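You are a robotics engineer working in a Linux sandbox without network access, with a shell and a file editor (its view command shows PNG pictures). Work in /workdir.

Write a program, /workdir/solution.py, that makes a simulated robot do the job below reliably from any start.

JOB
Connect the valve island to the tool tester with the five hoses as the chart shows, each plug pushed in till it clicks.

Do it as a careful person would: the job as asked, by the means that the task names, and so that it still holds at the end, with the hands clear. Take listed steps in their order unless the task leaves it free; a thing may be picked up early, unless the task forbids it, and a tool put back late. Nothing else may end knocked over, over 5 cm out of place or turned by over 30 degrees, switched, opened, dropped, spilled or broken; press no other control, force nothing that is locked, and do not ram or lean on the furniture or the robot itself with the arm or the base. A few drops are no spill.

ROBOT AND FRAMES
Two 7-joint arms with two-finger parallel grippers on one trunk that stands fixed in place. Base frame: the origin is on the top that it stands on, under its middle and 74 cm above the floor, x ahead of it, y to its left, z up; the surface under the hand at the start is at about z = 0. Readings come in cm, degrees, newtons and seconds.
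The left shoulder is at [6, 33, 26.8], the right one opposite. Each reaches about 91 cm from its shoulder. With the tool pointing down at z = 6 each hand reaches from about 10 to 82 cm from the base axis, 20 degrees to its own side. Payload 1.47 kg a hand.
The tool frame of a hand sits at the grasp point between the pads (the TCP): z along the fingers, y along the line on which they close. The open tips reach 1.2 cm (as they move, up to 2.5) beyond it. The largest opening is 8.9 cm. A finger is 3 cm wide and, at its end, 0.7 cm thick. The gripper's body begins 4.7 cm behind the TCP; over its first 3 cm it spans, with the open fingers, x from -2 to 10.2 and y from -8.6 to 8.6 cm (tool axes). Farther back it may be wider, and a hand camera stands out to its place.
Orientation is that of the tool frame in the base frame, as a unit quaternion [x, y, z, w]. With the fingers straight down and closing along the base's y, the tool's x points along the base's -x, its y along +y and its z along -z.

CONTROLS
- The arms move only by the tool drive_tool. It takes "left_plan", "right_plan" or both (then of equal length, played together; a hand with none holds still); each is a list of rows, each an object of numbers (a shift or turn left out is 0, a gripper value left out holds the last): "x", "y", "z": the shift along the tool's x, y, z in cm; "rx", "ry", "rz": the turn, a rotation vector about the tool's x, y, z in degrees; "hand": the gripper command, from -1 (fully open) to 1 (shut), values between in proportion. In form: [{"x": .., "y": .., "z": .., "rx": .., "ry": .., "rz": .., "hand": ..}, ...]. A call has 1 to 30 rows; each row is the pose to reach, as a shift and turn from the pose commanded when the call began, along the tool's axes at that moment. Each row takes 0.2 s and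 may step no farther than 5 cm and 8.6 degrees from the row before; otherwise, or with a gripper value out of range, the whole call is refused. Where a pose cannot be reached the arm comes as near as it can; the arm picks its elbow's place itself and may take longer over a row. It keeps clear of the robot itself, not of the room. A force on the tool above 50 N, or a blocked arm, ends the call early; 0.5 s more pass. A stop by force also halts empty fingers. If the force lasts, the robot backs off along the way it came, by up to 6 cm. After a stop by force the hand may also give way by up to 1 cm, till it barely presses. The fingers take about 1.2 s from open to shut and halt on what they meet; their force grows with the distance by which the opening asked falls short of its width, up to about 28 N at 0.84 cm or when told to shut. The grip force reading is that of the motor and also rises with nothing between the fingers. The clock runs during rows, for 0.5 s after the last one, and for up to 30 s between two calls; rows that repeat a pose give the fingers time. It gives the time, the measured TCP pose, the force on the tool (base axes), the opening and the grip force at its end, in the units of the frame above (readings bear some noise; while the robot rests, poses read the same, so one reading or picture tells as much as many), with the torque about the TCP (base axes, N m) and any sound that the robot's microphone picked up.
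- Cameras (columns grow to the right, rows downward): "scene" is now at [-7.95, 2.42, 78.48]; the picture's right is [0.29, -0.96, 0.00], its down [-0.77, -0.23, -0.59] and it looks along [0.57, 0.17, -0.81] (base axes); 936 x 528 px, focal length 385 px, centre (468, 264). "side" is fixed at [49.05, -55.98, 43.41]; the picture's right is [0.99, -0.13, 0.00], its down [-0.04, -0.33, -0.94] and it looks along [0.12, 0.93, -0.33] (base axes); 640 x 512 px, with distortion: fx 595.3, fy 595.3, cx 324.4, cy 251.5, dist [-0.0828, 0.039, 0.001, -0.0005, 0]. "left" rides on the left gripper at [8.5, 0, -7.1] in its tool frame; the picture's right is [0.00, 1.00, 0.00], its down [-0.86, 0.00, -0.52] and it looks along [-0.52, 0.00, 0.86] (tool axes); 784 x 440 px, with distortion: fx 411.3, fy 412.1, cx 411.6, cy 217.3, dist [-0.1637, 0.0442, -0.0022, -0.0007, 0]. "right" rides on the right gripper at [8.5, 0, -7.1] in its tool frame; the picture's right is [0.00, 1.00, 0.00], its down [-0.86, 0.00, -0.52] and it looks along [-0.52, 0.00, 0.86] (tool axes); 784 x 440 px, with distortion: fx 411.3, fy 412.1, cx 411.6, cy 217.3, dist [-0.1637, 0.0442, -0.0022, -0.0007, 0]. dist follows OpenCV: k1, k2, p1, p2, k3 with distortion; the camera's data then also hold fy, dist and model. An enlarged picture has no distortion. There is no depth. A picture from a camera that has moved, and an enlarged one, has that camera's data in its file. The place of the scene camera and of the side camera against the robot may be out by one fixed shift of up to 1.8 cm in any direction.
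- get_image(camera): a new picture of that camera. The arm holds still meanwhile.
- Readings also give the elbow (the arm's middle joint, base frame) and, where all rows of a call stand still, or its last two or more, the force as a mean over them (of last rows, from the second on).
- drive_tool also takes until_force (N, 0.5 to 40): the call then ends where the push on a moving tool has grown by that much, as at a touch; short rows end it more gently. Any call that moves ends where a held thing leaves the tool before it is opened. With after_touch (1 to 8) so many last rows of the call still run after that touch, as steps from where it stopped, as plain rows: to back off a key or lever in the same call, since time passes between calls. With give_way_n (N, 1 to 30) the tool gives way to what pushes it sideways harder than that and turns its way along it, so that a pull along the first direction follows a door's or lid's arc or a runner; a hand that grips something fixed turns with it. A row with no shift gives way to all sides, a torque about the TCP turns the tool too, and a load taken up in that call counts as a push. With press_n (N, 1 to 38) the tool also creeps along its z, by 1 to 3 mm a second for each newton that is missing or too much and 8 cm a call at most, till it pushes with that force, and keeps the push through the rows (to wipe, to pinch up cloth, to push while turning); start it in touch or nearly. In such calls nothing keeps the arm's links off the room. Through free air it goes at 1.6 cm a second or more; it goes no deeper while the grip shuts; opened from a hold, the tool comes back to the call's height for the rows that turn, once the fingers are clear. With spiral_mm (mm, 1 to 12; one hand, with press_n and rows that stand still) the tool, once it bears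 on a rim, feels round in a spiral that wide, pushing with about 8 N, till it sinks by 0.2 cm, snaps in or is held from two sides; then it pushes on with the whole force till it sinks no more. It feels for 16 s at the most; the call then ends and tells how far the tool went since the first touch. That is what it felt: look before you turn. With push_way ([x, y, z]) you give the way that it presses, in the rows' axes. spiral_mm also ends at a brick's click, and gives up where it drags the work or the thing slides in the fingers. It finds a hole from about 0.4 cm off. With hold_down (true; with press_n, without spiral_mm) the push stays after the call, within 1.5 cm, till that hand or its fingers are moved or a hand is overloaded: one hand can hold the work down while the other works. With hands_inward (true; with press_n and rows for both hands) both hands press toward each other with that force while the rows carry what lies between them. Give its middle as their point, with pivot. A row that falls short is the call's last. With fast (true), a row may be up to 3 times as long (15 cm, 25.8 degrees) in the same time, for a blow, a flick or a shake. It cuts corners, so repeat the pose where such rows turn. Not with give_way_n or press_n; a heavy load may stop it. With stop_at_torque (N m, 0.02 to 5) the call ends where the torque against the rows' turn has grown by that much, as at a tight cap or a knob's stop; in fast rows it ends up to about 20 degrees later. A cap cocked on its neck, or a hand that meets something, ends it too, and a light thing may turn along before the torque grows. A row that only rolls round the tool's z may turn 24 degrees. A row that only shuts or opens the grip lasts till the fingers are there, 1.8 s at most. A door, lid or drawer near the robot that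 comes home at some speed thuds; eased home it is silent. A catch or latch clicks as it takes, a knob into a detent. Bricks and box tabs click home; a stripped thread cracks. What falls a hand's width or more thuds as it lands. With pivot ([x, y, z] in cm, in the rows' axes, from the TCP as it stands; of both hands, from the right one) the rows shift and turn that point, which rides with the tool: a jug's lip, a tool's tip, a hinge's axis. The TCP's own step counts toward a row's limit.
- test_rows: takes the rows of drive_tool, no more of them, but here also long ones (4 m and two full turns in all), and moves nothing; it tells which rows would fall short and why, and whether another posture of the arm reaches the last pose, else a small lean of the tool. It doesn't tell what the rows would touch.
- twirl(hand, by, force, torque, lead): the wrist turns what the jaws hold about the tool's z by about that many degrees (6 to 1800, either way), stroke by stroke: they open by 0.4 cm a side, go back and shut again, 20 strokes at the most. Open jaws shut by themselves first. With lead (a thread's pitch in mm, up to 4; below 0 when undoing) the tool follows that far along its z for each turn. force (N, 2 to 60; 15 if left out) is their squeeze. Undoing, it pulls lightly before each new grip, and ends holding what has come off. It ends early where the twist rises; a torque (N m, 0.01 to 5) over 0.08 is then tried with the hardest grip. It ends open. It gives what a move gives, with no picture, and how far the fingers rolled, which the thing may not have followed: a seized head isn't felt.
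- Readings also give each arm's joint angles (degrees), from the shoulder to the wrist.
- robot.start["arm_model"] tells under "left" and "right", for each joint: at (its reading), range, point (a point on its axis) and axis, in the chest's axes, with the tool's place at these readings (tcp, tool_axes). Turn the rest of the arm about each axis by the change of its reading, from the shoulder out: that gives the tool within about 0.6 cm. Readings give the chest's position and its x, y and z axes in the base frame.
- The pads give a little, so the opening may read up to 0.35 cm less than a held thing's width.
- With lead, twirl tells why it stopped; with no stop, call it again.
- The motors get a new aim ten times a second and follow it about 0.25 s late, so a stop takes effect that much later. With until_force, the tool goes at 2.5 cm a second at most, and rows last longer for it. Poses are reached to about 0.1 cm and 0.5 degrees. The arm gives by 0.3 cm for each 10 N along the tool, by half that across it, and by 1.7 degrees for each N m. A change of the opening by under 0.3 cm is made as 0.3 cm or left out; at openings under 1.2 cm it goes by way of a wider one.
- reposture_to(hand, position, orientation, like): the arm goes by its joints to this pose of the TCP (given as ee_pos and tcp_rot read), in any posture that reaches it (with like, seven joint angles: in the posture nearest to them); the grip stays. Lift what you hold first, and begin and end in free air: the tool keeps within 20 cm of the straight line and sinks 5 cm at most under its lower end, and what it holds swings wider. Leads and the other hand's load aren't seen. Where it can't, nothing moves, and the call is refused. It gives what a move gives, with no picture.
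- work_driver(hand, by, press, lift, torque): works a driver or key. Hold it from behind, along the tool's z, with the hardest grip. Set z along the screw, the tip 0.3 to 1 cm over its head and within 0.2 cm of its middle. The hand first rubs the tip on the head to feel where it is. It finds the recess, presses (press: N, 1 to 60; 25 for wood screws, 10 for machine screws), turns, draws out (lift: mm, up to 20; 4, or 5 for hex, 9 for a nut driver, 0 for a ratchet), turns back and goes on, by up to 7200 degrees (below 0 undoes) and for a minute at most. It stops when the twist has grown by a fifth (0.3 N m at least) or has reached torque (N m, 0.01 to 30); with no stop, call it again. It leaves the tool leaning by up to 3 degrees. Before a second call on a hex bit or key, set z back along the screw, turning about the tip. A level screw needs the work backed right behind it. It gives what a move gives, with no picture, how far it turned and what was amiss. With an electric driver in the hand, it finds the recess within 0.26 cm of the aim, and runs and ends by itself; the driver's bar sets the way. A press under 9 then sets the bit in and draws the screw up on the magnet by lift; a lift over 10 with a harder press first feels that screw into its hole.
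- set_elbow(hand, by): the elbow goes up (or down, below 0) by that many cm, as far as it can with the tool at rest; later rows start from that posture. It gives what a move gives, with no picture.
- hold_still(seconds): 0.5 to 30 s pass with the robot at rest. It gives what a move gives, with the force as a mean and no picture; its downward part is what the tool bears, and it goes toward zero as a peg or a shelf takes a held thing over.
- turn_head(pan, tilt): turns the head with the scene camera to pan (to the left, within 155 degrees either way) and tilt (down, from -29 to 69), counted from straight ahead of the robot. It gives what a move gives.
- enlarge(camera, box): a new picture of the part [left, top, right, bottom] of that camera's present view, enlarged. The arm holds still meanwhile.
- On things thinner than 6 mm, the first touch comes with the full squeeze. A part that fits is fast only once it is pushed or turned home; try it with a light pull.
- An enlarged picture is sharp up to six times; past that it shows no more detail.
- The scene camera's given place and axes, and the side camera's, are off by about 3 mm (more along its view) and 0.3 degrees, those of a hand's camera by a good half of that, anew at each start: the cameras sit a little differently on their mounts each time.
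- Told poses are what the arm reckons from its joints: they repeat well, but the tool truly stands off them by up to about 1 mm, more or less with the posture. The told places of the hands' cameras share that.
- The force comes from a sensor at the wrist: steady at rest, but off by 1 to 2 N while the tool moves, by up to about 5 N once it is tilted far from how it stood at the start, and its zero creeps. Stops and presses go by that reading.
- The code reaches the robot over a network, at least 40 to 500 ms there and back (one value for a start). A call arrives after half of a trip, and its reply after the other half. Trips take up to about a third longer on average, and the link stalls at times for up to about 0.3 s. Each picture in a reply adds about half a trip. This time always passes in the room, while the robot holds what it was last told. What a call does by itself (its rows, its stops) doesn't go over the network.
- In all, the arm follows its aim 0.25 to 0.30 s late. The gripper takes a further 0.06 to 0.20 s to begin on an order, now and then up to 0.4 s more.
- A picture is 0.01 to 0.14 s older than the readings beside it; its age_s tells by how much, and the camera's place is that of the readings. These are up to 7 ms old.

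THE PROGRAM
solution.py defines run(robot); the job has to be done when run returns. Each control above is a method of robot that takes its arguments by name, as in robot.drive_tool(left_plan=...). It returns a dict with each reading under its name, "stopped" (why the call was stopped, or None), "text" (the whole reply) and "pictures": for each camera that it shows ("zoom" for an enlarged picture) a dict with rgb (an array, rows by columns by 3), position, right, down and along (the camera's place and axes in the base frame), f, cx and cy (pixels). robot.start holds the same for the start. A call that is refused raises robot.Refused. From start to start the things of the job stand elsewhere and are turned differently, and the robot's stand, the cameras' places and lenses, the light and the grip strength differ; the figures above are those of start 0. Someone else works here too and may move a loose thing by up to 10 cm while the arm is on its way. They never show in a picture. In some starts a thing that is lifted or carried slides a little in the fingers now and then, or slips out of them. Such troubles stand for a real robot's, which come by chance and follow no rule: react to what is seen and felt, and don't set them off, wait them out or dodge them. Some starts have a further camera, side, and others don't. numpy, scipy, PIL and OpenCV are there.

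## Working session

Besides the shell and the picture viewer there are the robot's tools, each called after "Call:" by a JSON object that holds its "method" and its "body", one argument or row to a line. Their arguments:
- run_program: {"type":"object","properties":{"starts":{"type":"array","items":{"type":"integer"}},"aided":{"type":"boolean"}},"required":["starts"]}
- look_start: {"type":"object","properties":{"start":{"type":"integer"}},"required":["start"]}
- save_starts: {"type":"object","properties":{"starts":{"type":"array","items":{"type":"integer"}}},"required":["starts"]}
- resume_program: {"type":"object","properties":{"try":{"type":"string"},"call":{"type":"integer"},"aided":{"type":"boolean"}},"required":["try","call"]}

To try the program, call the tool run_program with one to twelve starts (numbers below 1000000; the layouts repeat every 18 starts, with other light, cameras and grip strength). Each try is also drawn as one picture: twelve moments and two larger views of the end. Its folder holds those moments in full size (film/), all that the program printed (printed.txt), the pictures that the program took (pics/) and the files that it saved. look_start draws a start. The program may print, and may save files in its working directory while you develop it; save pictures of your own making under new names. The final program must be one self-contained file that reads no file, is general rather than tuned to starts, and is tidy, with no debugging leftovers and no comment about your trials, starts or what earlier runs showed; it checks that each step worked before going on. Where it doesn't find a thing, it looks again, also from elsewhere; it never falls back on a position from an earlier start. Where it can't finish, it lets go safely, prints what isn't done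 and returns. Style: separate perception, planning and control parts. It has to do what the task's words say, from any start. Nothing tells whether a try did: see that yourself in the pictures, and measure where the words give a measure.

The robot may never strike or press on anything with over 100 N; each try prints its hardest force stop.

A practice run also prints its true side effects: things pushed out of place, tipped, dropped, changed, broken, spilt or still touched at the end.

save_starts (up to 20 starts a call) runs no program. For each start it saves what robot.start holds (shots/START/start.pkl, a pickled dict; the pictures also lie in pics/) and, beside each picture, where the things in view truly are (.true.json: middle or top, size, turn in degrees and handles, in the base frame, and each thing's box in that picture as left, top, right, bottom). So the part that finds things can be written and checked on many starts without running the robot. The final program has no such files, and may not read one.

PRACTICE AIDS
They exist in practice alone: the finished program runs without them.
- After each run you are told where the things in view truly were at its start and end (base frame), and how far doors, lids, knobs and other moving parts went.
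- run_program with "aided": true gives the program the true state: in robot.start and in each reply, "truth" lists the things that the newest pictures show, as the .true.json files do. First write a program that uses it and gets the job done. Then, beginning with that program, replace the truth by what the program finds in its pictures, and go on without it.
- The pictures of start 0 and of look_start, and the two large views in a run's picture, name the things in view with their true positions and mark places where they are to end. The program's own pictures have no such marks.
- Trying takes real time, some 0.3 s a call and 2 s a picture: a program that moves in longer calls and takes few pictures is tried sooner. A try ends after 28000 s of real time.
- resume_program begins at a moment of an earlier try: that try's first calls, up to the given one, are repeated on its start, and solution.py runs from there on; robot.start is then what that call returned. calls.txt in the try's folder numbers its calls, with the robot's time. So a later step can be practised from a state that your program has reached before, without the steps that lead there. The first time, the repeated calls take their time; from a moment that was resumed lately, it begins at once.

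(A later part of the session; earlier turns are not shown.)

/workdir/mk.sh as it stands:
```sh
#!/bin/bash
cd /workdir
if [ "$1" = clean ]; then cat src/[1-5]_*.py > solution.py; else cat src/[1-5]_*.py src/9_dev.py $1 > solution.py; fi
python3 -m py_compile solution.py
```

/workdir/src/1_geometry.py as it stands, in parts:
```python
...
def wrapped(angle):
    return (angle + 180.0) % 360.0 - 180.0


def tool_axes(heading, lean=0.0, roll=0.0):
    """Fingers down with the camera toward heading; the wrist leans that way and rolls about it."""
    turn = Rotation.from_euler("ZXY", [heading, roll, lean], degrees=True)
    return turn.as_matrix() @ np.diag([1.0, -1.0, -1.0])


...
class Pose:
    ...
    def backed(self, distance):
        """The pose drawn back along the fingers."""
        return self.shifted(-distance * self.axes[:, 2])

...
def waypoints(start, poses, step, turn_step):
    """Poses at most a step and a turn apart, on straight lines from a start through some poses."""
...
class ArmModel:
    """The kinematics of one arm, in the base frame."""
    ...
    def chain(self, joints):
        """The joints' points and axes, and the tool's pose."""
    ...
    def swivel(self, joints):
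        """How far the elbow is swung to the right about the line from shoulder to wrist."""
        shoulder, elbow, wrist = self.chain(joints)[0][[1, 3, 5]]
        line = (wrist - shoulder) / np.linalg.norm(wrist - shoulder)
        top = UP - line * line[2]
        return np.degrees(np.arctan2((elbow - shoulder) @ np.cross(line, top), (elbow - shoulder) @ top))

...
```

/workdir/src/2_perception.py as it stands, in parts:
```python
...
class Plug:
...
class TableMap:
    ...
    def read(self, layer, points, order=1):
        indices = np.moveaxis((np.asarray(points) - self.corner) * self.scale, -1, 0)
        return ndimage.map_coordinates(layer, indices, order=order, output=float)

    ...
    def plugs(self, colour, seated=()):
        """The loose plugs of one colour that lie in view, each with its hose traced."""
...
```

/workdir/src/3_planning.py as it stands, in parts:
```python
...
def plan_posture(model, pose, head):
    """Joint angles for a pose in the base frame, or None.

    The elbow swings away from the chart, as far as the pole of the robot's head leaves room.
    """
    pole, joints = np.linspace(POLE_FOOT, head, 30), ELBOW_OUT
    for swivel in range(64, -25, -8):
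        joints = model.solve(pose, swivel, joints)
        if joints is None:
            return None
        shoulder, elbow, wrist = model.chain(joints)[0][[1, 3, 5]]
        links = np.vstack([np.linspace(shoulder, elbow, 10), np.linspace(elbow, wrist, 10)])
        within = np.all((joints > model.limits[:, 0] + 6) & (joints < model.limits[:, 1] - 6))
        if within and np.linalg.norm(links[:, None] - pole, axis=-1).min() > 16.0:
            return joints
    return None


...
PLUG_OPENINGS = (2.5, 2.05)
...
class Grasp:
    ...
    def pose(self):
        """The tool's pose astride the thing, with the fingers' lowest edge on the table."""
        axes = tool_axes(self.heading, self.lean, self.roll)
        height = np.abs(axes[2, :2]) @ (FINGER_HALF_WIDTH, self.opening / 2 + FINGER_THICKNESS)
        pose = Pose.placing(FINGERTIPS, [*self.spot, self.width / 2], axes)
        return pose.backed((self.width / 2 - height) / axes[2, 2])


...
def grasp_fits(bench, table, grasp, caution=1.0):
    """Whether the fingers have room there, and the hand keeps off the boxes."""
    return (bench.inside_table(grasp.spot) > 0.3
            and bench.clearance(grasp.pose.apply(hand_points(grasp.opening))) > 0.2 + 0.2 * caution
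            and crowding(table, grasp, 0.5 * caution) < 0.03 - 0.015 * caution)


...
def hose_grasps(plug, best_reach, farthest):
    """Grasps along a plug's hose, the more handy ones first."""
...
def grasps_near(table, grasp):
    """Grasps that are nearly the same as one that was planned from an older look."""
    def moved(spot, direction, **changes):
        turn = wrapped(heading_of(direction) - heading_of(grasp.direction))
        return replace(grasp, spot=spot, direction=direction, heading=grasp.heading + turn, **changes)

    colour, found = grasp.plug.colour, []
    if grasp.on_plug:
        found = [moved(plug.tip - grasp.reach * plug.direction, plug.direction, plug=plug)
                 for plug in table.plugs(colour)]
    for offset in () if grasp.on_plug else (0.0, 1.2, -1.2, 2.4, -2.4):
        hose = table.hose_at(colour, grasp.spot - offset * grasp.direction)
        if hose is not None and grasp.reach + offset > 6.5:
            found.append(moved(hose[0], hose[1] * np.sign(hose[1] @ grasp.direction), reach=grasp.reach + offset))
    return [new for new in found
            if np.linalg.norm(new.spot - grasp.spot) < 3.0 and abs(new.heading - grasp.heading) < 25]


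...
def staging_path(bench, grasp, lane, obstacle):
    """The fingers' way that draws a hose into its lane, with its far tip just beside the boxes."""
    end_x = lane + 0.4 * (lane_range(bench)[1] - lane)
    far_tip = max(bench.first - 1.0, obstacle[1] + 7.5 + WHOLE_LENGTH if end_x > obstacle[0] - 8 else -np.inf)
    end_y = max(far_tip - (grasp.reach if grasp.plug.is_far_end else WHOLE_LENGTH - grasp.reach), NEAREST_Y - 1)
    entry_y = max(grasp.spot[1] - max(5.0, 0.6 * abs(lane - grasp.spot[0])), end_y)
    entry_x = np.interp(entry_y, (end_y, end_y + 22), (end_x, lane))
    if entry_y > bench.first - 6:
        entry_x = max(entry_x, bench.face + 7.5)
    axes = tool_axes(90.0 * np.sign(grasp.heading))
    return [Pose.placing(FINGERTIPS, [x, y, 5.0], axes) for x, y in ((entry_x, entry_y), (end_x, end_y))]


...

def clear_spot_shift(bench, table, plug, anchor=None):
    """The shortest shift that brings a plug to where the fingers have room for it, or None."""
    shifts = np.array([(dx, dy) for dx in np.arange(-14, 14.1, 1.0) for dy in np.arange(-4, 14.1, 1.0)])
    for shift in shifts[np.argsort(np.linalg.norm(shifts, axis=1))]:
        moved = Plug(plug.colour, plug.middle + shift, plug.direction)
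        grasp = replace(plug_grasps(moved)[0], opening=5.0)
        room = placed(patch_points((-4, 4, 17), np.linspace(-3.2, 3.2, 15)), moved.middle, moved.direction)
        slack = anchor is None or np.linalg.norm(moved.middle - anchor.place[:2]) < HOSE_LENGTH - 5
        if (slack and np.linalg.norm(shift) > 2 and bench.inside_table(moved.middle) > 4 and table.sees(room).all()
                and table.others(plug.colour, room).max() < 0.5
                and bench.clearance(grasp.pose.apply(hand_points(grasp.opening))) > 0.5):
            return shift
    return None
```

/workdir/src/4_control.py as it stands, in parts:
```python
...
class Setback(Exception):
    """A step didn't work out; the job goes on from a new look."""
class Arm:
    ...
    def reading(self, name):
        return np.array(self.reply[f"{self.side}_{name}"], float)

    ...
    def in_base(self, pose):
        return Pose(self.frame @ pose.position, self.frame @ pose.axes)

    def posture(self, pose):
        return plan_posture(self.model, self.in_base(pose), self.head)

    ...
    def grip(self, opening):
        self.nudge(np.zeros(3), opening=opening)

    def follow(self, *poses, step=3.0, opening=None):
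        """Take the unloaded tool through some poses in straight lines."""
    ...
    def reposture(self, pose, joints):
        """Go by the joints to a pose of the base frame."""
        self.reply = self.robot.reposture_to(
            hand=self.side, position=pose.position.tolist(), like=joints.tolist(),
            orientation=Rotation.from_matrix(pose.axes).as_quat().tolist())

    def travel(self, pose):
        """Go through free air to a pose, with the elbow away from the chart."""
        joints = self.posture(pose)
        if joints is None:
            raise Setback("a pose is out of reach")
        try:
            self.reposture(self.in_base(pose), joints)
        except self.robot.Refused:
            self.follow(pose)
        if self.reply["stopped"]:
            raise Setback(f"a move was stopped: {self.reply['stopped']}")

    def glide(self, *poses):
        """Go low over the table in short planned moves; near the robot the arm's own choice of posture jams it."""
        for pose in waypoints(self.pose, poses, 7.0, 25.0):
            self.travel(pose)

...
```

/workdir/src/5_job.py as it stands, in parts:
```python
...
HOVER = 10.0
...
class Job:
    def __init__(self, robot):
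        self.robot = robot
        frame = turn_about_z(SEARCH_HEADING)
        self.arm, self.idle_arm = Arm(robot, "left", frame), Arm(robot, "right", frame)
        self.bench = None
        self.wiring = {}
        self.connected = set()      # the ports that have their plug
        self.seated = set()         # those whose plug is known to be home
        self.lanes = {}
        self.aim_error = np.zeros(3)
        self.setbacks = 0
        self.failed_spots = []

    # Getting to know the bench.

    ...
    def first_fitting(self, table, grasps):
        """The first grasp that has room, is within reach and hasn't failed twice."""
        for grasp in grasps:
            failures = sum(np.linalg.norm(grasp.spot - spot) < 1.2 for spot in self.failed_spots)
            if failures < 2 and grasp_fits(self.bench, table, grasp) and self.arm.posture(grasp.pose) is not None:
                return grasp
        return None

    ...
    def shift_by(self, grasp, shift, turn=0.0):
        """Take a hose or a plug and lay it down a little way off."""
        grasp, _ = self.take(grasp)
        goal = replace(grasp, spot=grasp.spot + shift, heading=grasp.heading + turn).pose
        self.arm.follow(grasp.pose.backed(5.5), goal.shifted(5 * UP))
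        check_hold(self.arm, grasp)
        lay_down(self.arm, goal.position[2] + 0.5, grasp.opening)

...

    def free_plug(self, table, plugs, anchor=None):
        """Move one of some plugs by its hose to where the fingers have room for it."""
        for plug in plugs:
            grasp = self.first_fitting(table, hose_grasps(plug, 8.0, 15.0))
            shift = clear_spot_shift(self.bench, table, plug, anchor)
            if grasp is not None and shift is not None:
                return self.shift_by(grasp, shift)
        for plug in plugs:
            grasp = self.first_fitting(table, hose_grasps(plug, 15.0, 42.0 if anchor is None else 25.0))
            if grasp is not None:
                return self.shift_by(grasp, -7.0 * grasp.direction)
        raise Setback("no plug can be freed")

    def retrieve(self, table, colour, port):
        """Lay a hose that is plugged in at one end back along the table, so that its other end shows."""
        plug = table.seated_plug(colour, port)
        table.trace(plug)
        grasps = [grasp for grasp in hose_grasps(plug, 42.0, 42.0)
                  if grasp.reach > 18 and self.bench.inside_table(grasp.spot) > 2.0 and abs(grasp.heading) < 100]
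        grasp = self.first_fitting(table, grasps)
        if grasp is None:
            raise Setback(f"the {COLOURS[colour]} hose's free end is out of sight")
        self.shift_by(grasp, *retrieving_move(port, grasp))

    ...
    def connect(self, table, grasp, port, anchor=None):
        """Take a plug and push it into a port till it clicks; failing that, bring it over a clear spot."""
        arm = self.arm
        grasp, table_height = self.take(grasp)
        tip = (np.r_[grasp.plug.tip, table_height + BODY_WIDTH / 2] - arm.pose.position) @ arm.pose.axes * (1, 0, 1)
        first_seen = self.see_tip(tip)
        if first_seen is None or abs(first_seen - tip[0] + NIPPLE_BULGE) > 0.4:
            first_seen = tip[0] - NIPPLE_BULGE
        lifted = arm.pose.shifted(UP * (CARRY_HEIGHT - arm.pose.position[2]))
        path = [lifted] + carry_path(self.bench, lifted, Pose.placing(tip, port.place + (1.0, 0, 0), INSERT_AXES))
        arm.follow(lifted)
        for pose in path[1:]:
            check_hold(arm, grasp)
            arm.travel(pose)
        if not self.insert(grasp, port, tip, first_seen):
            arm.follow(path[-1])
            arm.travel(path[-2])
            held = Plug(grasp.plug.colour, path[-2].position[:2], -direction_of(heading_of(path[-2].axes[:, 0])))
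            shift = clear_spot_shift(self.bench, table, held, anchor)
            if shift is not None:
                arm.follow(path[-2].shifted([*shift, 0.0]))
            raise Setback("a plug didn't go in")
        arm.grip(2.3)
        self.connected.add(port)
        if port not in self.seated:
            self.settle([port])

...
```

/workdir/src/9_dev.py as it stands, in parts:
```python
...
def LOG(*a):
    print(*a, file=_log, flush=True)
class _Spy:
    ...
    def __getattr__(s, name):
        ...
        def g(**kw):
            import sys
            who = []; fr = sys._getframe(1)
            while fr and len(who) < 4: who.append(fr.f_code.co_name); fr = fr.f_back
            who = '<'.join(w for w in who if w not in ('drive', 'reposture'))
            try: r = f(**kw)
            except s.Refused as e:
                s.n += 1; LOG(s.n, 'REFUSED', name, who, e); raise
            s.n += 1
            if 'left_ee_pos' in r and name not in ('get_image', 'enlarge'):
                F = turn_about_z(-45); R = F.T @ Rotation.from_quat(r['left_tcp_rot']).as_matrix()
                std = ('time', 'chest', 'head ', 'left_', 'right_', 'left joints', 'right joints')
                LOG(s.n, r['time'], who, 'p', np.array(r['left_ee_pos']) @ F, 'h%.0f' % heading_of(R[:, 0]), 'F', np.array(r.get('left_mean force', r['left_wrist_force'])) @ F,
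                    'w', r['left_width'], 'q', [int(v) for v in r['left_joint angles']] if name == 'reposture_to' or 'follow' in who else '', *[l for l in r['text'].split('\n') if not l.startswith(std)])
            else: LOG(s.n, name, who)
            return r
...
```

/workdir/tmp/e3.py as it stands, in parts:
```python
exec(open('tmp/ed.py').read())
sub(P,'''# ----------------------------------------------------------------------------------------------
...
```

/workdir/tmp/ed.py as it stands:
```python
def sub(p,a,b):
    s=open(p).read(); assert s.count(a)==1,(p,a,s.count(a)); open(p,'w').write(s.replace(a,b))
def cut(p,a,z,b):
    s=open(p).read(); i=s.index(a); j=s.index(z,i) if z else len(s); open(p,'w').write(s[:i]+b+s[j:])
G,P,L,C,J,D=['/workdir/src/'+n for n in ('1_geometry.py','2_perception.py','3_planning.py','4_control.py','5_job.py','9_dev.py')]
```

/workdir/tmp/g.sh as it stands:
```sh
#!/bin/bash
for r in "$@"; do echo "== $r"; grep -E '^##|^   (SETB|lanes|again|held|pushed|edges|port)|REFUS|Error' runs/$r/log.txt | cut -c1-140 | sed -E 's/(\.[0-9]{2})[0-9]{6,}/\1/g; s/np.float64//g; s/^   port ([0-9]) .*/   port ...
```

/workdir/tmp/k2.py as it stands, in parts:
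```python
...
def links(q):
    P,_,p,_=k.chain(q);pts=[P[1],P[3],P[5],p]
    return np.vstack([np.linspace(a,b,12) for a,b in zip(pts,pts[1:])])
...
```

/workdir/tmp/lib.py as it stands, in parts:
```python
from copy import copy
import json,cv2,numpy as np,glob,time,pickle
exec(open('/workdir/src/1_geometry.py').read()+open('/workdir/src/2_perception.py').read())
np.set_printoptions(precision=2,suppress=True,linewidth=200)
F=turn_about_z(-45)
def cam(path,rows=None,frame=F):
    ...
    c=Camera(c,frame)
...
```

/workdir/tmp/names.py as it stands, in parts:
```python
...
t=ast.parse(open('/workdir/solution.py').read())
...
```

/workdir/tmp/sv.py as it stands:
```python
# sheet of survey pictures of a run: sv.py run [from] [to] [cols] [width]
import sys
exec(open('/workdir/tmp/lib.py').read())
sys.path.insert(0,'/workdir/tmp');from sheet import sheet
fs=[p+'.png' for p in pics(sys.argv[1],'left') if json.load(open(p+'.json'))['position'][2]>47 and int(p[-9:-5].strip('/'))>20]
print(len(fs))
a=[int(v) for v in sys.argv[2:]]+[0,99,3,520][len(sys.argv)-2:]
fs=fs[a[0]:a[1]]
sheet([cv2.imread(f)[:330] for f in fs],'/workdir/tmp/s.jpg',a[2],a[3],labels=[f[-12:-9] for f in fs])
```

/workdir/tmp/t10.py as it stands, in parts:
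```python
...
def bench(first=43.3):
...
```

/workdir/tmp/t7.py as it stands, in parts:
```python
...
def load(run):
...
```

View /workdir/tmp/s.jpg

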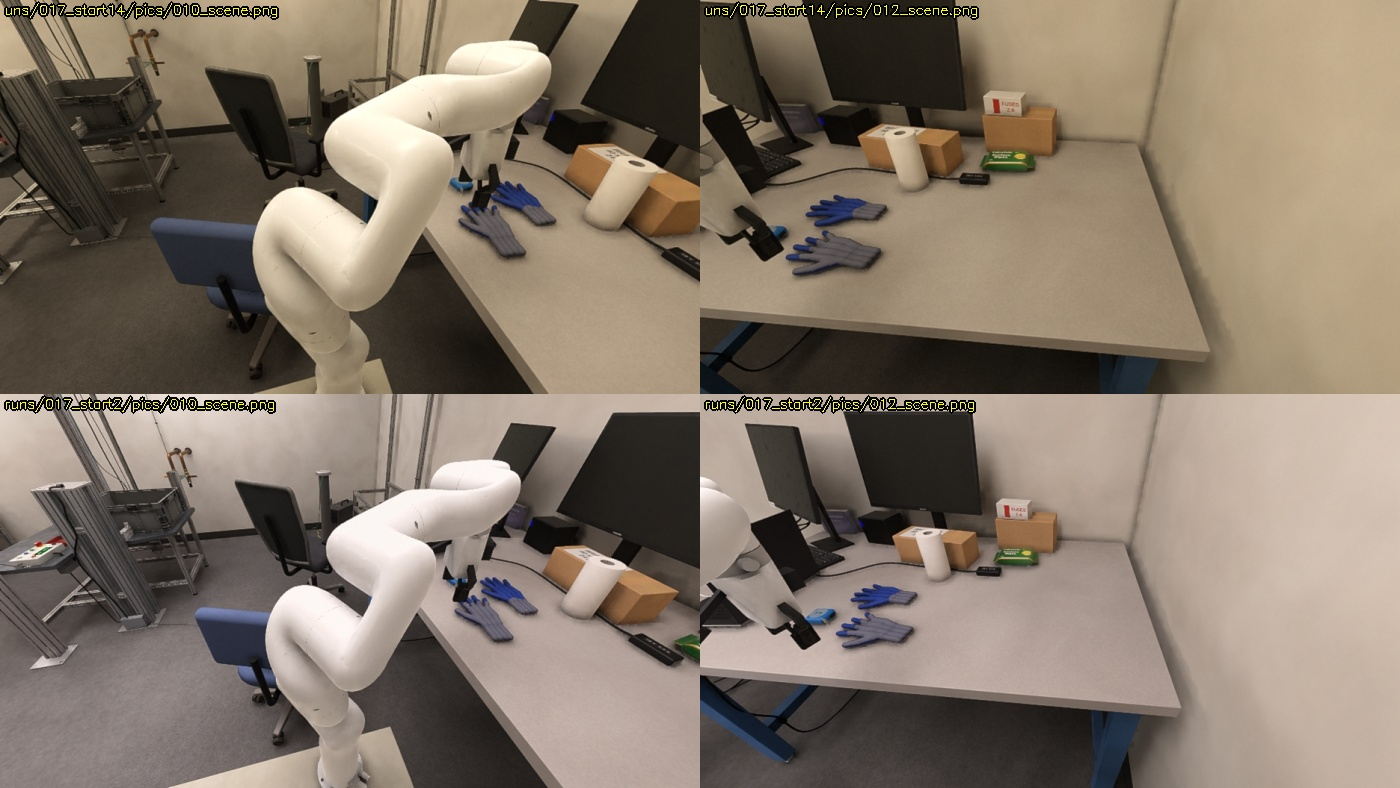

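```bash
cd /workdir && python3 - <<'E'
exec(open('tmp/ed.py').read())
sub(L,'''        within = np.all((joints > model.limits[:, 0] + 6) & (joints < model.limits[:, 1] - 6))
        if within and np.linalg.norm(links[:, None] - pole, axis=-1).min() > 16.0:
''','''        if joints[0] < 0:
            # The same posture, with the shoulder tipped back instead of turned round.
            joints = wrapped(joints * (1, -1, 1, 1, 1, 1, 1) + (180, 0, 180, 0, 0, 0, 0))
        within = np.all((joints > model.limits[:, 0] + 8) & (joints < model.limits[:, 1] - 10)) and joints[2] < 20
        if within and np.linalg.norm(links[:, None] - pole, axis=-1).min() > 16.0:
''')
E
cat > tmp/t9.py <<'E'
exec(open('/workdir/tmp/t10.py').read().split("if __name__")[0]); exec(open('/workdir/src/3_planning.py').read())
st=pickle.load(open('shots/2/start.pkl','rb'));m=ArmModel(st['arm_model']['left'],np.array(st['chest position']))
head=np.array(st['pictures']['scene']['position'])
pp=lambda p: plan_posture(m,Pose(F@p.position,F@p.axes),head)
for first,lane,spot,reach in ((38.3,10.4,(11,31),11),(38.3,10.4,(11,38),18),(43.3,10.4,(11,38),13),(43.3,10.4,(11,50),24),(43.3,14.7,(11,38),13),(43.3,10.4,(13,18),11),(43.3,27.6,(12,40),13)):
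    g=Grasp(Plug(0,np.array(spot),np.array([0,-1.])), np.array(spot,float), np.array([0,-1.]), reach, 1.7, 90)
    last=(g.pose.backed(5).position,pp(g.pose.backed(5)));print(first,lane,spot)
    for p in waypoints(g.pose.backed(5),staging_path(bench(first),g,lane,np.array([27.6,-19])),7,25):
        q=pp(p);p=p.position
        if q is None: print(p,None);continue
        P=np.array([m.chain(last[1]*(1-u)+q*u)[2].position@F-(last[0]*(1-u)+p*u) for u in np.linspace(0,1,11)])
        print('  ',p,q.round(0),'sw %.0f'%m.swivel(q),P.min(0),P.max(0));last=(p,q)
for spot in ((13,13),(17,11),(11,20),(11,26),(10,35),(13,8),(32,78),(12,80),(20,85),(33,60)):
    print(spot,[None if q is None else q[:4].round(0).tolist() for q in (pp(Pose(np.array([*spot,z]),tool_axes(90))) for z in (2.5,12.5))])
E
python3 tmp/t9.py
```

```text
38.3 10.4 (11, 31)
   [10.4 26.   7.5] [ 160.   49. -106.  158.   59.   58.   50.] sw 48 [ 0.   -0.01 -0.  ] [0.07 0.   0.02]
   [12.12 20.25  7.5 ] [ 58. -12.   0. 158.   0.  33. 103.] sw 0 [-12.36  -1.09 -10.23] [ 0.    4.05 -0.  ]
   [13.84 14.5   7.5 ] [ 66.  -5.   0. 152.   0.  33. 112.] sw 0 [-0.01 -0.01 -0.02] [0.12 0.09 0.04]
   [15.56  8.75  7.5 ] [158.  16. -83. 143.  26.  38.  99.] sw 16 [-2.4  -0.44 -3.66] [0.   0.69 0.  ]
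   [17.28  3.    7.5 ] [ 79.   9.  -0. 135.   0.  37. 124.] sw 0 [-1.2  -0.   -2.76] [-0.    1.04  0.  ]
38.3 10.4 (11, 38)
   [14.3 33.   7.5] [ 142.   32. -102.  152.   46.   46.   47.] sw 32 [ 0.  0. -0.] [0.09 0.12 0.01]
   [14.9  27.26  7.5 ] [148.  40. -99. 151.  54.  52.  51.] sw 40 [ 0.  0. -0.] [0.1  0.04 0.06]
   [15.49 21.52  7.5 ] [156.  32. -98. 149.  46.  46.  66.] sw 32 [ 0.    0.   -0.02] [ 0.06  0.08 -0.  ]
   [16.09 15.78  7.5 ] [160.  24. -94. 146.  37.  41.  81.] sw 24 [ 0.   0.  -0.1] [ 0.02  0.13 -0.  ]
   [16.68 10.04  7.5 ] [153.  16. -81. 142.  26.  38.  97.] sw 16 [-0.05  0.   -0.28] [0.  0.2 0. ]
   [17.28  4.3   7.5 ] [125.  11. -47. 136.  13.  37. 113.] sw 8 [-0.2  -0.01 -0.64] [-0.    0.28  0.04]
43.3 10.4 (11, 38)
   [10.4 33.   7.5] [ 149.   41. -108.  158.   53.   51.   41.] sw 40 [ 0.   -0.04 -0.02] [ 0.03  0.   -0.  ]
   [11.78 27.26  7.5 ] [ 154.   48. -103.  156.   59.   58.   47.] sw 48 [ 0.  0. -0.] [0.15 0.06 0.09]
   [13.15 21.52  7.5 ] [ 162.   40. -102.  153.   54.   51.   61.] sw 40 [ 0.    0.   -0.04] [ 0.06  0.11 -0.  ]
   [14.53 15.78  7.5 ] [164.  32. -97. 148.  46.  46.  75.] sw 32 [ 0.   0.  -0.1] [ 0.02  0.16 -0.  ]
   [15.9  10.04  7.5 ] [158.  16. -85. 143.  26.  38.  97.] sw 16 [-0.28  0.   -0.53] [0.  0.5 0. ]
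   [17.28  4.3   7.5 ] [125.  11. -47. 136.  13.  37. 113.] sw 8 [-0.22 -0.01 -0.69] [-0.    0.34  0.04]
43.3 10.4 (11, 50)
   [14.3 45.   7.5] [110.  39. -91. 143.  53.  52.  24.] sw 40 [-0.  0. -0.] [ 0.04  0.08 -0.  ]
   [14.9  39.06  7.5 ] [125.  32. -96. 148.  46.  46.  37.] sw 32 [-0.  0. -0.] [0.14 0.02 0.14]
   [15.49 33.12  7.5 ] [138.  32. -98. 150.  46.  46.  47.] sw 32 [-0. -0. -0.] [0.13 0.   0.  ]
   [16.09 27.18  7.5 ] [145.  40. -96. 148.  54.  52.  51.] sw 40 [ 0.  0. -0.] [0.1  0.05 0.05]
   [16.68 21.24  7.5 ] [152.  32. -95. 147.  46.  46.  66.] sw 32 [ 0.    0.   -0.04] [ 0.05  0.09 -0.  ]
   [17.28 15.3   7.5 ] [154.  24. -89. 144.  37.  42.  81.] sw 24 [-0.    0.   -0.13] [ 0.01  0.14 -0.  ]
43.3 14.7 (11, 38)
   [14.7 33.   7.5] [ 140.   32. -101.  151.   46.   46.   47.] sw 32 [ 0.  0. -0.] [0.09 0.15 0.01]
   [15.73 27.26  7.5 ] [146.  40. -97. 149.  54.  52.  51.] sw 40 [ 0.  0. -0.] [0.11 0.06 0.08]
   [16.76 21.52  7.5 ] [152.  32. -94. 147.  46.  46.  66.] sw 32 [ 0.    0.   -0.06] [ 0.03  0.1  -0.  ]
   [17.8  15.78  7.5 ] [152.  24. -87. 143.  37.  42.  81.] sw 24 [-0.01  0.   -0.16] [ 0.    0.16 -0.  ]
   [18.83 10.04  7.5 ] [141.  17. -71. 138.  26.  39.  96.] sw 16 [-0.09  0.   -0.36] [-0.    0.22  0.01]
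   [19.86  4.3   7.5 ] [112.  13. -36. 131.  13.  38. 111.] sw 8 [-0.18 -0.01 -0.57] [-0.01  0.24  0.04]
43.3 10.4 (13, 18)
   [14.15 13.    7.5 ] [ 67.  -4.   1. 150.   0.  34. 114.] sw 0 [-0. -0. -0.] [0.1  0.07 0.03]
   [15.72  8.    7.5 ] [149.   8. -74. 143.  14.  36. 109.] sw 8 [-1.1  -0.36 -1.68] [0.   0.11 0.03]
   [17.28  3.    7.5 ] [ 79.   9.  -0. 135.   0.  37. 124.] sw 0 [-0.22 -0.   -0.88] [-0.    0.51  0.03]
43.3 27.6 (12, 40)
   [17.2  36.88  7.5 ] [124.  31. -91. 145.  46.  46.  42.] sw 32 [-0.  0. -0.] [0.03 0.18 0.04]
   [22.4  33.76  7.5 ] [116.  32. -80. 136.  45.  48.  49.] sw 32 [-0. -0. -0.] [0.05 0.14 0.06]
   [27.6  30.64  7.5 ] [107.  34. -69. 126.  43.  50.  56.] sw 32 [-0. -0.  0.] [0.07 0.11 0.08]
   [27.6  24.05  7.5 ] [109.  27. -62. 126.  35.  45.  70.] sw 24 [-0.01 -0.   -0.14] [0.   0.08 0.01]
   [27.6  17.47  7.5 ] [114.  28. -59. 124.  34.  46.  78.] sw 24 [-0.01 -0.    0.01] [0.11 0.01 0.01]
   [27.6  10.88  7.5 ] [106.  24. -43. 121.  23.  44.  93.] sw 16 [-0.05 -0.   -0.32] [-0.01  0.11  0.01]
   [27.6  4.3  7.5] [ 91.  23. -21. 116.  12.  43. 108.] sw 8 [-0.06 -0.01 -0.33] [-0.01  0.09  0.02]
(13, 13) [[148.0, 17.0, -73.0, 151.0], [69.0, -13.0, 0.0, 150.0]]
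(17, 11) [[129.0, 19.0, -56.0, 143.0], [69.0, -5.0, 1.0, 141.0]]
(11, 20) [[158.0, 32.0, -89.0, 157.0], [41.0, -23.0, 19.0, 157.0]]
(11, 26) [[149.0, 40.0, -90.0, 158.0], [160.0, 57.0, -114.0, 154.0]]
(10, 35) [[133.0, 32.0, -91.0, 159.0], [148.0, 50.0, -117.0, 155.0]]
(13, 8) [[126.0, 11.0, -47.0, 148.0], [76.0, -9.0, 0.0, 145.0]]
(32, 78) [[18.0, 82.0, -65.0, 36.0], None]
(12, 80) [[33.0, 71.0, -71.0, 88.0], [34.0, 64.0, -79.0, 85.0]]
(20, 85) [[17.0, 78.0, -67.0, 54.0], [15.0, 71.0, -70.0, 49.0]]
(33, 60) [[59.0, 72.0, -71.0, 87.0], [60.0, 64.0, -78.0, 84.0]]
```

```bash
cd /workdir && python3 - <<'E'
exec(open('tmp/ed.py').read())
sub(L,'(end_y, end_y + 22)','(end_y, end_y + 32)')
cut(C,'    def travel(self','    def glide(','''    def travel(self, pose):
        """Go through free air to a pose, with the elbow away from the chart if the joints can take it there."""
        joints = self.posture(pose)
        if joints is None:
            raise Setback("a pose is out of reach")
        heights = [self.model.chain(step)[2].position[2] for step in np.linspace(self.reading("joint angles"), joints, 9)]
        if min(heights) < min(heights[0], heights[-1], 10.0) - 2.0:
            return self.follow(pose)
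        try:
            self.reposture(self.in_base(pose), joints)
        except self.robot.Refused:
            self.follow(pose)
        if self.reply["stopped"]:
            raise Setback(f"a move was stopped: {self.reply['stopped']}")

''')
sub(J,'''            if failures < 2 and grasp_fits(self.bench, table, grasp) and self.arm.posture(grasp.pose) is not None:
                return grasp
''','''            if (failures < 2 and grasp_fits(self.bench, table, grasp)
                    and all(self.arm.posture(grasp.pose.backed(height)) is not None for height in (0.0, HOVER))):
                return grasp
''')
sub(L,'''        found = [moved(plug.tip - grasp.reach * plug.direction, plug.direction, plug=plug)
                 for plug in table.plugs(colour)]
''','''        found = [moved(plug.tip - grasp.reach * plug.direction, plug.direction, plug=plug, opening=opening)
                 for plug in table.plugs(colour) for opening in (grasp.opening, min(PLUG_OPENINGS))]
''')
E
grep -n "joint angles" runs/017_start2/calls.txt | head -2; python3 -c "
import pickle;st=pickle.load(open('/workdir/shots/2/start.pkl','rb'));print([k for k in st])"; python3 tmp/t9.py | head -8
```

```text
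['stopped', 'text', 'time', 'left_ee_pos', 'left_tcp_rot', 'left_wrist_force', 'left_torque', 'left_width', 'left_finger_force', 'left_joint angles', 'left_elbow', 'right_ee_pos', 'right_tcp_rot', 'right_wrist_force', 'right_torque', 'right_width', 'right_finger_force', 'right_joint angles', 'right_elbow', 'chest position', 'chest axes', 'head pan, tilt', 'pictures', 'arm_model']
38.3 10.4 (11, 31)
   [12.34 26.    7.5 ] [ 158.   41. -105.  155.   54.   51.   54.] sw 40 [ 0.  0. -0.] [0.1  0.05 0.  ]
   [13.57 20.25  7.5 ] [ 162.   40. -100.  152.   54.   52.   63.] sw 40 [ 0.  0. -0.] [0.13 0.07 0.01]
   [14.81 14.5   7.5 ] [ 65.  -4.   2. 150.   0.  34. 111.] sw 0 [-8.17 -0.15 -9.16] [ 0.   3.9 -0. ]
   [16.04  8.75  7.5 ] [155.  16. -81. 142.  26.  38.  99.] sw 16 [-2.21 -0.37 -3.49] [0.   0.65 0.  ]
   [17.28  3.    7.5 ] [ 79.   9.  -0. 135.   0.  37. 124.] sw 0 [-1.17 -0.   -2.68] [-0.    0.97  0.  ]
38.3 10.4 (11, 38)
   [14.3 33.   7.5] [ 142.   32. -102.  152.   46.   46.   47.] sw 32 [ 0.  0. -0.] [0.09 0.12 0.01]
```

```bash
cd /workdir && python3 - <<'E'
exec(open('tmp/ed.py').read())
cut(J,'    def free_plug(self','    def retrieve(','''    def free_plug(self, table, plugs, anchor=None):
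        """Move one of some plugs by its hose to where the fingers have room for it, farther each time."""
        least = 2.0 + 3.0 * (self.freeing_moves % 4)
        self.freeing_moves += 1
        for plug in plugs:
            grasp = self.first_fitting(table, hose_grasps(plug, 8.0, 15.0 if anchor is None else 26.0))
            shift = clear_spot_shift(self.bench, table, plug, least, anchor)
            if grasp is not None and shift is not None:
                return self.shift_by(grasp, shift)
        # A hose that is plugged in at one end would spring aside if it were pulled back.
        for plug in plugs if anchor is None or self.setbacks > 3 else ():
            grasp = self.first_fitting(table, hose_grasps(plug, 15.0, 42.0 if anchor is None else 30.0))
            if grasp is not None:
                return self.shift_by(grasp, -7.0 * grasp.direction)
        raise Setback("no plug can be freed")

''')
sub(J,'''        self.setbacks = 0
        self.failed_spots = []
''','''        self.setbacks = 0
        self.failed_spots = []
        self.freeing_moves = 0
''')
sub(J,'''        arm.grip(2.3)
        self.connected.add(port)
''','''        arm.grip(2.3)
        self.connected.add(port)
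        self.freeing_moves = 0
''')
sub(J,'clear_spot_shift(self.bench, table, held, anchor)','clear_spot_shift(self.bench, table, held, 0.0, anchor)')
sub(L,'def clear_spot_shift(bench, table, plug, anchor=None):\n    """The shortest shift that brings','def clear_spot_shift(bench, table, plug, least, anchor):\n    """The shortest shift, of that length at least, that brings')
sub(L,'np.linalg.norm(shift) > 2 and','np.linalg.norm(shift) > least and')
sub(D,'''            if 'left_ee_pos' in r and name not in''','''            for t in r.get('truth') or []:
                if 'chart' in str(t.get('name', t)): LOG('   CHART', {k: v for k, v in t.items() if k in ('middle', 'turn', 'turned')})
            if 'left_ee_pos' in r and name not in''')
E
python3 tmp/names.py; ./mk.sh; python3 -c "
import json;print(json.load(open('/workdir/shots/8/pics/000_scene.true.json')))" | cut -c1-200; ls shots/8/pics;  python3 -c "
import json;print([t for t in json.load(open('/workdir/shots/8/pics/000_scene.true.json')) if 'chart' in str(t)])"
```

```text
undefined set()
unused []
{'time_s': 0.0, 'things': [{'name': 'blue hose', 'centre': [58.4, 29.3, 0.4], 'corners': [[43.9, 14.6, 0.7], [73.0, 43.8, 0.7], [73.0, 43.8, 0.7], [43.9, 14.6, 0.7]], 'top_z': 0.7, 'box': [436, 177, 5
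000_left.json
000_left.png
000_left.true.json
000_right.json
000_right.png
000_right.true.json
000_scene.json
000_scene.png
000_scene.true.json
000_side.json
000_side.png
000_side.true.json
[]
```

```bash
cd /workdir && python3 -c "
import json;print([t for t in json.load(open('/workdir/shots/8/pics/000_scene.true.json'))['things'] if 'chart' in t['name']])"; sed -i "s/if k in ('middle', 'turn', 'turned')/if k not in ('name', 'box', 'corners')/" src/9_dev.py; ./mk.sh
```

```text
[{'name': 'air line chart', 'centre': [30.7, 46.8, 16.8], 'size': [42.0, 13.0, 33.6], 'yaw': 47.0, 'tilt': 0, 'foot_top_z': [0.0, 33.6], 'box': [251, 116, 405, 365]}]
```

Call:
{"method": "run_program", "body": {
  "starts": [26,2,10,14],
  "aided": true
}}

```text
start 26: the program ran to its end; ended at 579 s after 488 calls; force stops 0; side effects: none; picture: runs/018_start26/film.png
truly, at the start (base frame, cm): blue hose middle [58.4, 29.3, 0.4]; blue hose plug middle [42.3, 13.0, 0.7], turned -45.0 degrees; blue hose plug middle [74.6, 45.4, 0.7], turned -45.0 degrees; green hose middle [50.7, 36.8, 0.4]; green hose plug middle [33.8, 21.4, 0.7], turned 131.0 degrees; green hose plug middle [67.7, 52.0, 0.7], turned 132.0 degrees; red hose middle [52.9, 23.6, 0.6]; red hose plug middle [42.0, 3.7, 0.7], turned 141.0 degrees; red hose plug middle [57.8, 45.5, 0.8], turned 154.0 degrees; yellow hose middle [53.2, 29.9, 0.4]; yellow hose plug middle [37.6, 13.2, 0.7], turned -43.0 degrees; yellow hose plug middle [68.9, 46.4, 0.7], turned -44.0 degrees; black hose middle [65.8, 23.3, 0.4]; black hose plug middle [50.4, 6.4, 0.7], turned 136.0 degrees; black hose plug middle [80.6, 40.7, 0.7], turned 142.0 degrees; air line chart middle [30.7, 46.8, 16.8], turned 47.0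 degrees
truly, at the end (base frame, cm): blue hose middle [52.5, 26.8, 2.8]; blue hose plug middle [36.2, 25.1, 4.1], turned 58.0 degrees; blue hose plug middle [55.0, 43.8, 4.1], turned 55.0 degrees; green hose middle [52.8, 25.8, 2.8]; green hose plug middle [38.7, 27.6, 4.2], turned 46.0 degrees; green hose plug middle [52.6, 41.2, 4.2], turned -144.0 degrees; red hose middle [57.7, 31.8, 3.7]; red hose plug middle [41.3, 30.1, 4.1], turned 53.0 degrees; red hose plug middle [60.1, 49.0, 4.1], turned 63.0 degrees; yellow hose middle [60.1, 34.3, 3.5]; yellow hose plug middle [43.8, 32.7, 4.1], turned 52.0 degrees; yellow hose plug middle [62.6, 51.5, 4.1], turned -150.0 degrees; black hose middle [59.4, 31.9, 2.4]; black hose plug middle [46.4, 35.2, 4.1], turned 59.0 degrees; black hose plug middle [57.5, 46.4, 4.2], turned 57.0 degrees; air line chart middle [30.7, 47.5, 16.8], turned 46.0 degrees
All five hoses are connected as the chart shows.

start 2: the program ran to its end; ended at 224 s after 170 calls; force stops 0; side effects: none; picture: runs/018_start2/film.png
truly, at the start (base frame, cm): blue hose middle [40.0, 24.6, 0.4]; blue hose plug middle [24.0, 8.3, 0.7], turned 135.0 degrees; blue hose plug middle [56.1, 40.8, 0.7], turned 135.0 degrees; green hose middle [42.2, 20.0, 0.4]; green hose plug middle [26.8, 3.1, 0.7], turned -43.0 degrees; green hose plug middle [57.7, 36.7, 0.7], turned 137.0 degrees; red hose middle [63.8, 17.6, 0.4]; red hose plug middle [47.7, 1.5, 0.7], turned 135.0 degrees; red hose plug middle [80.1, 33.7, 0.7], turned 135.0 degrees; yellow hose middle [51.6, 16.2, 0.6]; yellow hose plug middle [35.2, 0.4, 0.7], turned 132.0 degrees; yellow hose plug middle [66.1, 33.5, 0.7], turned 134.0 degrees; black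 hose middle [57.5, 20.5, 0.5]; black hose plug middle [43.2, 2.7, 0.7], turned -40.0 degrees; black hose plug middle [73.6, 36.7, 0.7], turned -49.0 degrees; air line chart middle [31.6, 49.0, 16.8], turned 45.0 degrees
truly, at the end (base frame, cm): blue hose middle [22.5, -0.4, 0.5]; blue hose plug middle [7.8, -18.0, 0.9], turned -78.0 degrees; blue hose plug middle [38.8, 15.4, 0.7], turned -46.0 degrees; green hose middle [23.4, -3.5, 0.5]; green hose plug middle [9.3, -21.5, 0.8], turned -67.0 degrees; green hose plug middle [38.8, 13.4, 0.7], turned -41.0 degrees; red hose middle [31.8, -6.7, 0.6]; red hose plug middle [16.8, -24.0, 0.9], turned -58.0 degrees; red hose plug middle [47.9, 9.5, 0.8], turned -60.0 degrees; yellow hose middle [42.2, 10.8, 0.6]; yellow hose plug middle [25.6, -4.9, 0.7], turned -51.0 degrees; yellow hose plug middle [55.9, 28.7, 0.8], turned -11.0 degrees; black hose middle [52.4, 22.9, 1.3]; black hose plug middle [42.1, 2.8, 0.7], turned -33.0 degrees; black hose plug middle [54.0, 42.9, 4.2], turned 42.0 degrees; air line chart middle [31.6, 49.0, 16.8], turned 45.0 degrees
Not done (no plug can be freed). Hoses not connected at both ends: red, yellow, green, blue, black.

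start 10: the program ran to its end; ended at 272 s after 168 calls; force stops 0; side effects: none; picture: runs/018_start10/film.png
truly, at the start (base frame, cm): blue hose middle [53.3, 23.1, 0.4]; blue hose plug middle [37.4, 6.9, 0.7], turned 139.0 degrees; blue hose plug middle [69.5, 39.0, 0.7], turned 140.0 degrees; green hose middle [50.8, 34.6, 0.4]; green hose plug middle [33.5, 19.7, 0.7], turned -49.0 degrees; green hose plug middle [68.1, 49.4, 0.7], turned 131.0 degrees; red hose middle [67.8, 22.2, 0.4]; red hose plug middle [51.5, 6.2, 0.7], turned 134.0 degrees; red hose plug middle [84.2, 38.1, 0.7], turned 134.0 degrees; yellow hose middle [53.2, 22.9, 0.6]; yellow hose plug middle [42.0, 3.0, 0.7], turned 148.0 degrees; yellow hose plug middle [64.4, 42.9, 0.7], turned 149.0 degrees; black hose middle [62.0, 26.0, 0.4]; black hose plug middle [45.0, 10.8, 0.8], turned 155.0 degrees; black hose plug middle [76.4, 43.5, 0.7], turned 145.0 degrees; air line chart middle [33.4, 50.7, 16.8], turned 41.0 degrees
truly, at the end (base frame, cm): blue hose middle [51.7, 21.9, 0.4]; blue hose plug middle [35.1, 6.1, 0.7], turned 134.0 degrees; blue hose plug middle [67.9, 37.9, 0.7], turned 136.0 degrees; green hose middle [22.6, 1.0, 0.5]; green hose plug middle [8.4, -16.9, 0.8], turned -123.0 degrees; green hose plug middle [36.7, 19.0, 0.8], turned -14.0 degrees; red hose middle [32.3, -8.1, 0.4]; red hose plug middle [15.0, -23.1, 0.7], turned 127.0 degrees; red hose plug middle [48.9, 7.6, 0.7], turned 144.0 degrees; yellow hose middle [36.8, 9.5, 0.6]; yellow hose plug middle [20.2, -6.0, 0.9], turned -71.0 degrees; yellow hose plug middle [56.1, 20.5, 0.8], turned -80.0 degrees; black hose middle [61.2, 30.3, 1.4]; black hose plug middle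 [46.5, 16.5, 0.7], turned -61.0 degrees; black hose plug middle [57.5, 46.4, 4.2], turned -134.0 degrees; air line chart middle [33.4, 50.7, 16.8], turned 41.0 degrees
Not done (no plug can be freed). Hoses not connected at both ends: red, yellow, green, blue, black.

start 14: the program ran to its end; ended at 741 s after 544 calls; force stops 0; side effects: none; picture: runs/018_start14/film.png
truly, at the start (base frame, cm): blue hose middle [56.0, 27.0, 0.4]; blue hose plug middle [39.7, 11.1, 0.7], turned 134.0 degrees; blue hose plug middle [72.5, 42.9, 0.7], turned 134.0 degrees; green hose middle [49.0, 27.8, 0.4]; green hose plug middle [34.0, 10.5, 0.7], turned -41.0 degrees; green hose plug middle [64.0, 45.0, 0.7], turned 139.0 degrees; red hose middle [64.6, 21.1, 0.4]; red hose plug middle [49.0, 4.3, 0.7], turned 137.0 degrees; red hose plug middle [80.2, 37.7, 0.7], turned 137.0 degrees; yellow hose middle [44.1, 31.0, 0.4]; yellow hose plug middle [29.0, 13.9, 0.7], turned -42.0 degrees; yellow hose plug middle [59.4, 48.0, 0.7], turned -42.0 degrees; black hose middle [56.1, 18.3, 0.4]; black hose plug middle [41.1, 1.1, 0.7], turned -41.0 degrees; black hose plug middle [71.4, 35.3, 0.7], turned 139.0 degrees; air line chart middle [31.3, 53.8, 16.8], turned 50.0 degrees
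truly, at the end (base frame, cm): blue hose middle [52.5, 26.8, 3.1]; blue hose plug middle [36.2, 25.1, 4.1], turned 50.0 degrees; blue hose plug middle [55.0, 43.8, 4.1], turned -153.0 degrees; green hose middle [54.3, 27.2, 2.4]; green hose plug middle [38.7, 27.6, 4.2], turned -131.0 degrees; green hose plug middle [52.4, 41.3, 4.2], turned -111.0 degrees; red hose middle [58.3, 32.8, 2.3]; red hose plug middle [41.3, 30.2, 4.2], turned -134.0 degrees; red hose plug middle [60.1, 48.9, 4.2], turned -104.0 degrees; yellow hose middle [60.8, 35.4, 2.1]; yellow hose plug middle [43.8, 32.7, 4.2], turned -132.0 degrees; yellow hose plug middle [62.6, 51.5, 4.2], turned -113.0 degrees; black hose middle [60.9, 33.5, 2.2]; black hose plug middle [46.4, 35.2, 4.2], turned -130.0 degrees; black hose plug middle [57.5, 46.4, 4.2], turned -81.0 degrees; air line chart middle [31.3, 53.8, 16.8], turned 50.0 degrees
All five hoses are connected as the chart shows.
```

```bash
cd /workdir && tmp/g.sh 018_start2 018_start10 | cut -c1-150 | sed 's/ ht .* pu / pu /' | uniq -c; python3 tmp/sv.py 018_start2 0 9 3 600; cp tmp/s.jpg tmp/s1.jpg; python3 tmp/sv.py 018_start10 0 9 3 600; grep -n "CHART" runs/018_start26/log.txt | cut -c1-80 | uniq -f2 | head
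```

```text
      1 == 018_start2
      1  
      1  ## mount [0.05 0. -0.15]
      1     edges ((35.08), (86.84))
      1     lanes {'blue': 10.4, 'green': 14.7, 'yellow': 19.0, 'black': 23.3, 'red': 27.6}
      1  ## take green [14.99 36.29] r17.9 h100 o1.7 roll0 ag [-0.18 -0.23] dh 1.4
      1  ## take blue [10.78 33.29] r13.1 h99 o1.7 roll0 ag [-0.2 -0.22] dh 0.1
      1  ## take yellow [24.34 40.36] r17.9 h93 o1.7 roll0 ag [-0.15 -0.18] dh 0.2
      1  ## take red [31.46 49.92] r17.8 h95 o1.7 roll0 ag [-0.15 -0.2] dh 1.3
      1 port7 ## take black [21.6 52.38] r3.5 h-91 o2.5 roll0 ag [-0.21 0.07] dh -1.0 pu True 1.11 [-1.47 -0.01 -0.04]
     12     SETBACK no plug can be freed
      1 
      1 == 018_start10
      1  
      1  ## mount [0.09 0.15 -0.36]
      1     edges ((35.03), (91.87))
      1     lanes {'green': 10.3, 'yellow': 14.6, 'blue': 18.9, 'black': 23.2, 'red': 27.5}
      1  ## take yellow [26.45 36.66] r7.4 h102 o1.7 roll0 ag [0.03 -0.18] dh -0.3
      1  ## take red [31.68 50.47] r12.2 h98 o1.7 roll0 ag [0.09 -0.17] dh -0.9
      1  ## take green [9.66 37.88] r2.7 h-95 o2.3 roll-16 ag [0.16 -0.01] dh 1.0
      1  ## take green [16.66 12.48] r38.6 h100 o1.7 roll0 ag [-0.05 -0.19] dh 0.5
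      1 port7 ## take black [23.1 78.5] r3.5 h-100 o2.5 roll0 ag [0.17 0.01] dh 0.0 pu True 1.00 [-1.49 0. -0.08]
     12     SETBACK no plug can be freed
      1 
12
12
1:   CHART {'centre': [30.7, 46.8, 16.8], 'size': [42.0, 13.0, 33.6], 'yaw': 47.
11:   CHART {'centre': [30.7, 46.8, 16.8], 'size': [42.0, 13.0, 33.6], 'yaw': 47
101:   CHART {'centre': [30.7, 46.8, 16.8], 'size': [42.0, 13.0, 33.6], 'yaw': 4
824:   CHART {'centre': [30.7, 47.5, 16.8], 'size': [42.0, 13.0, 33.6], 'yaw': 4
1001:   CHART {'centre': [30.7, 47.5, 16.8], 'size': [42.0, 13.0, 33.6], 'yaw': 
```

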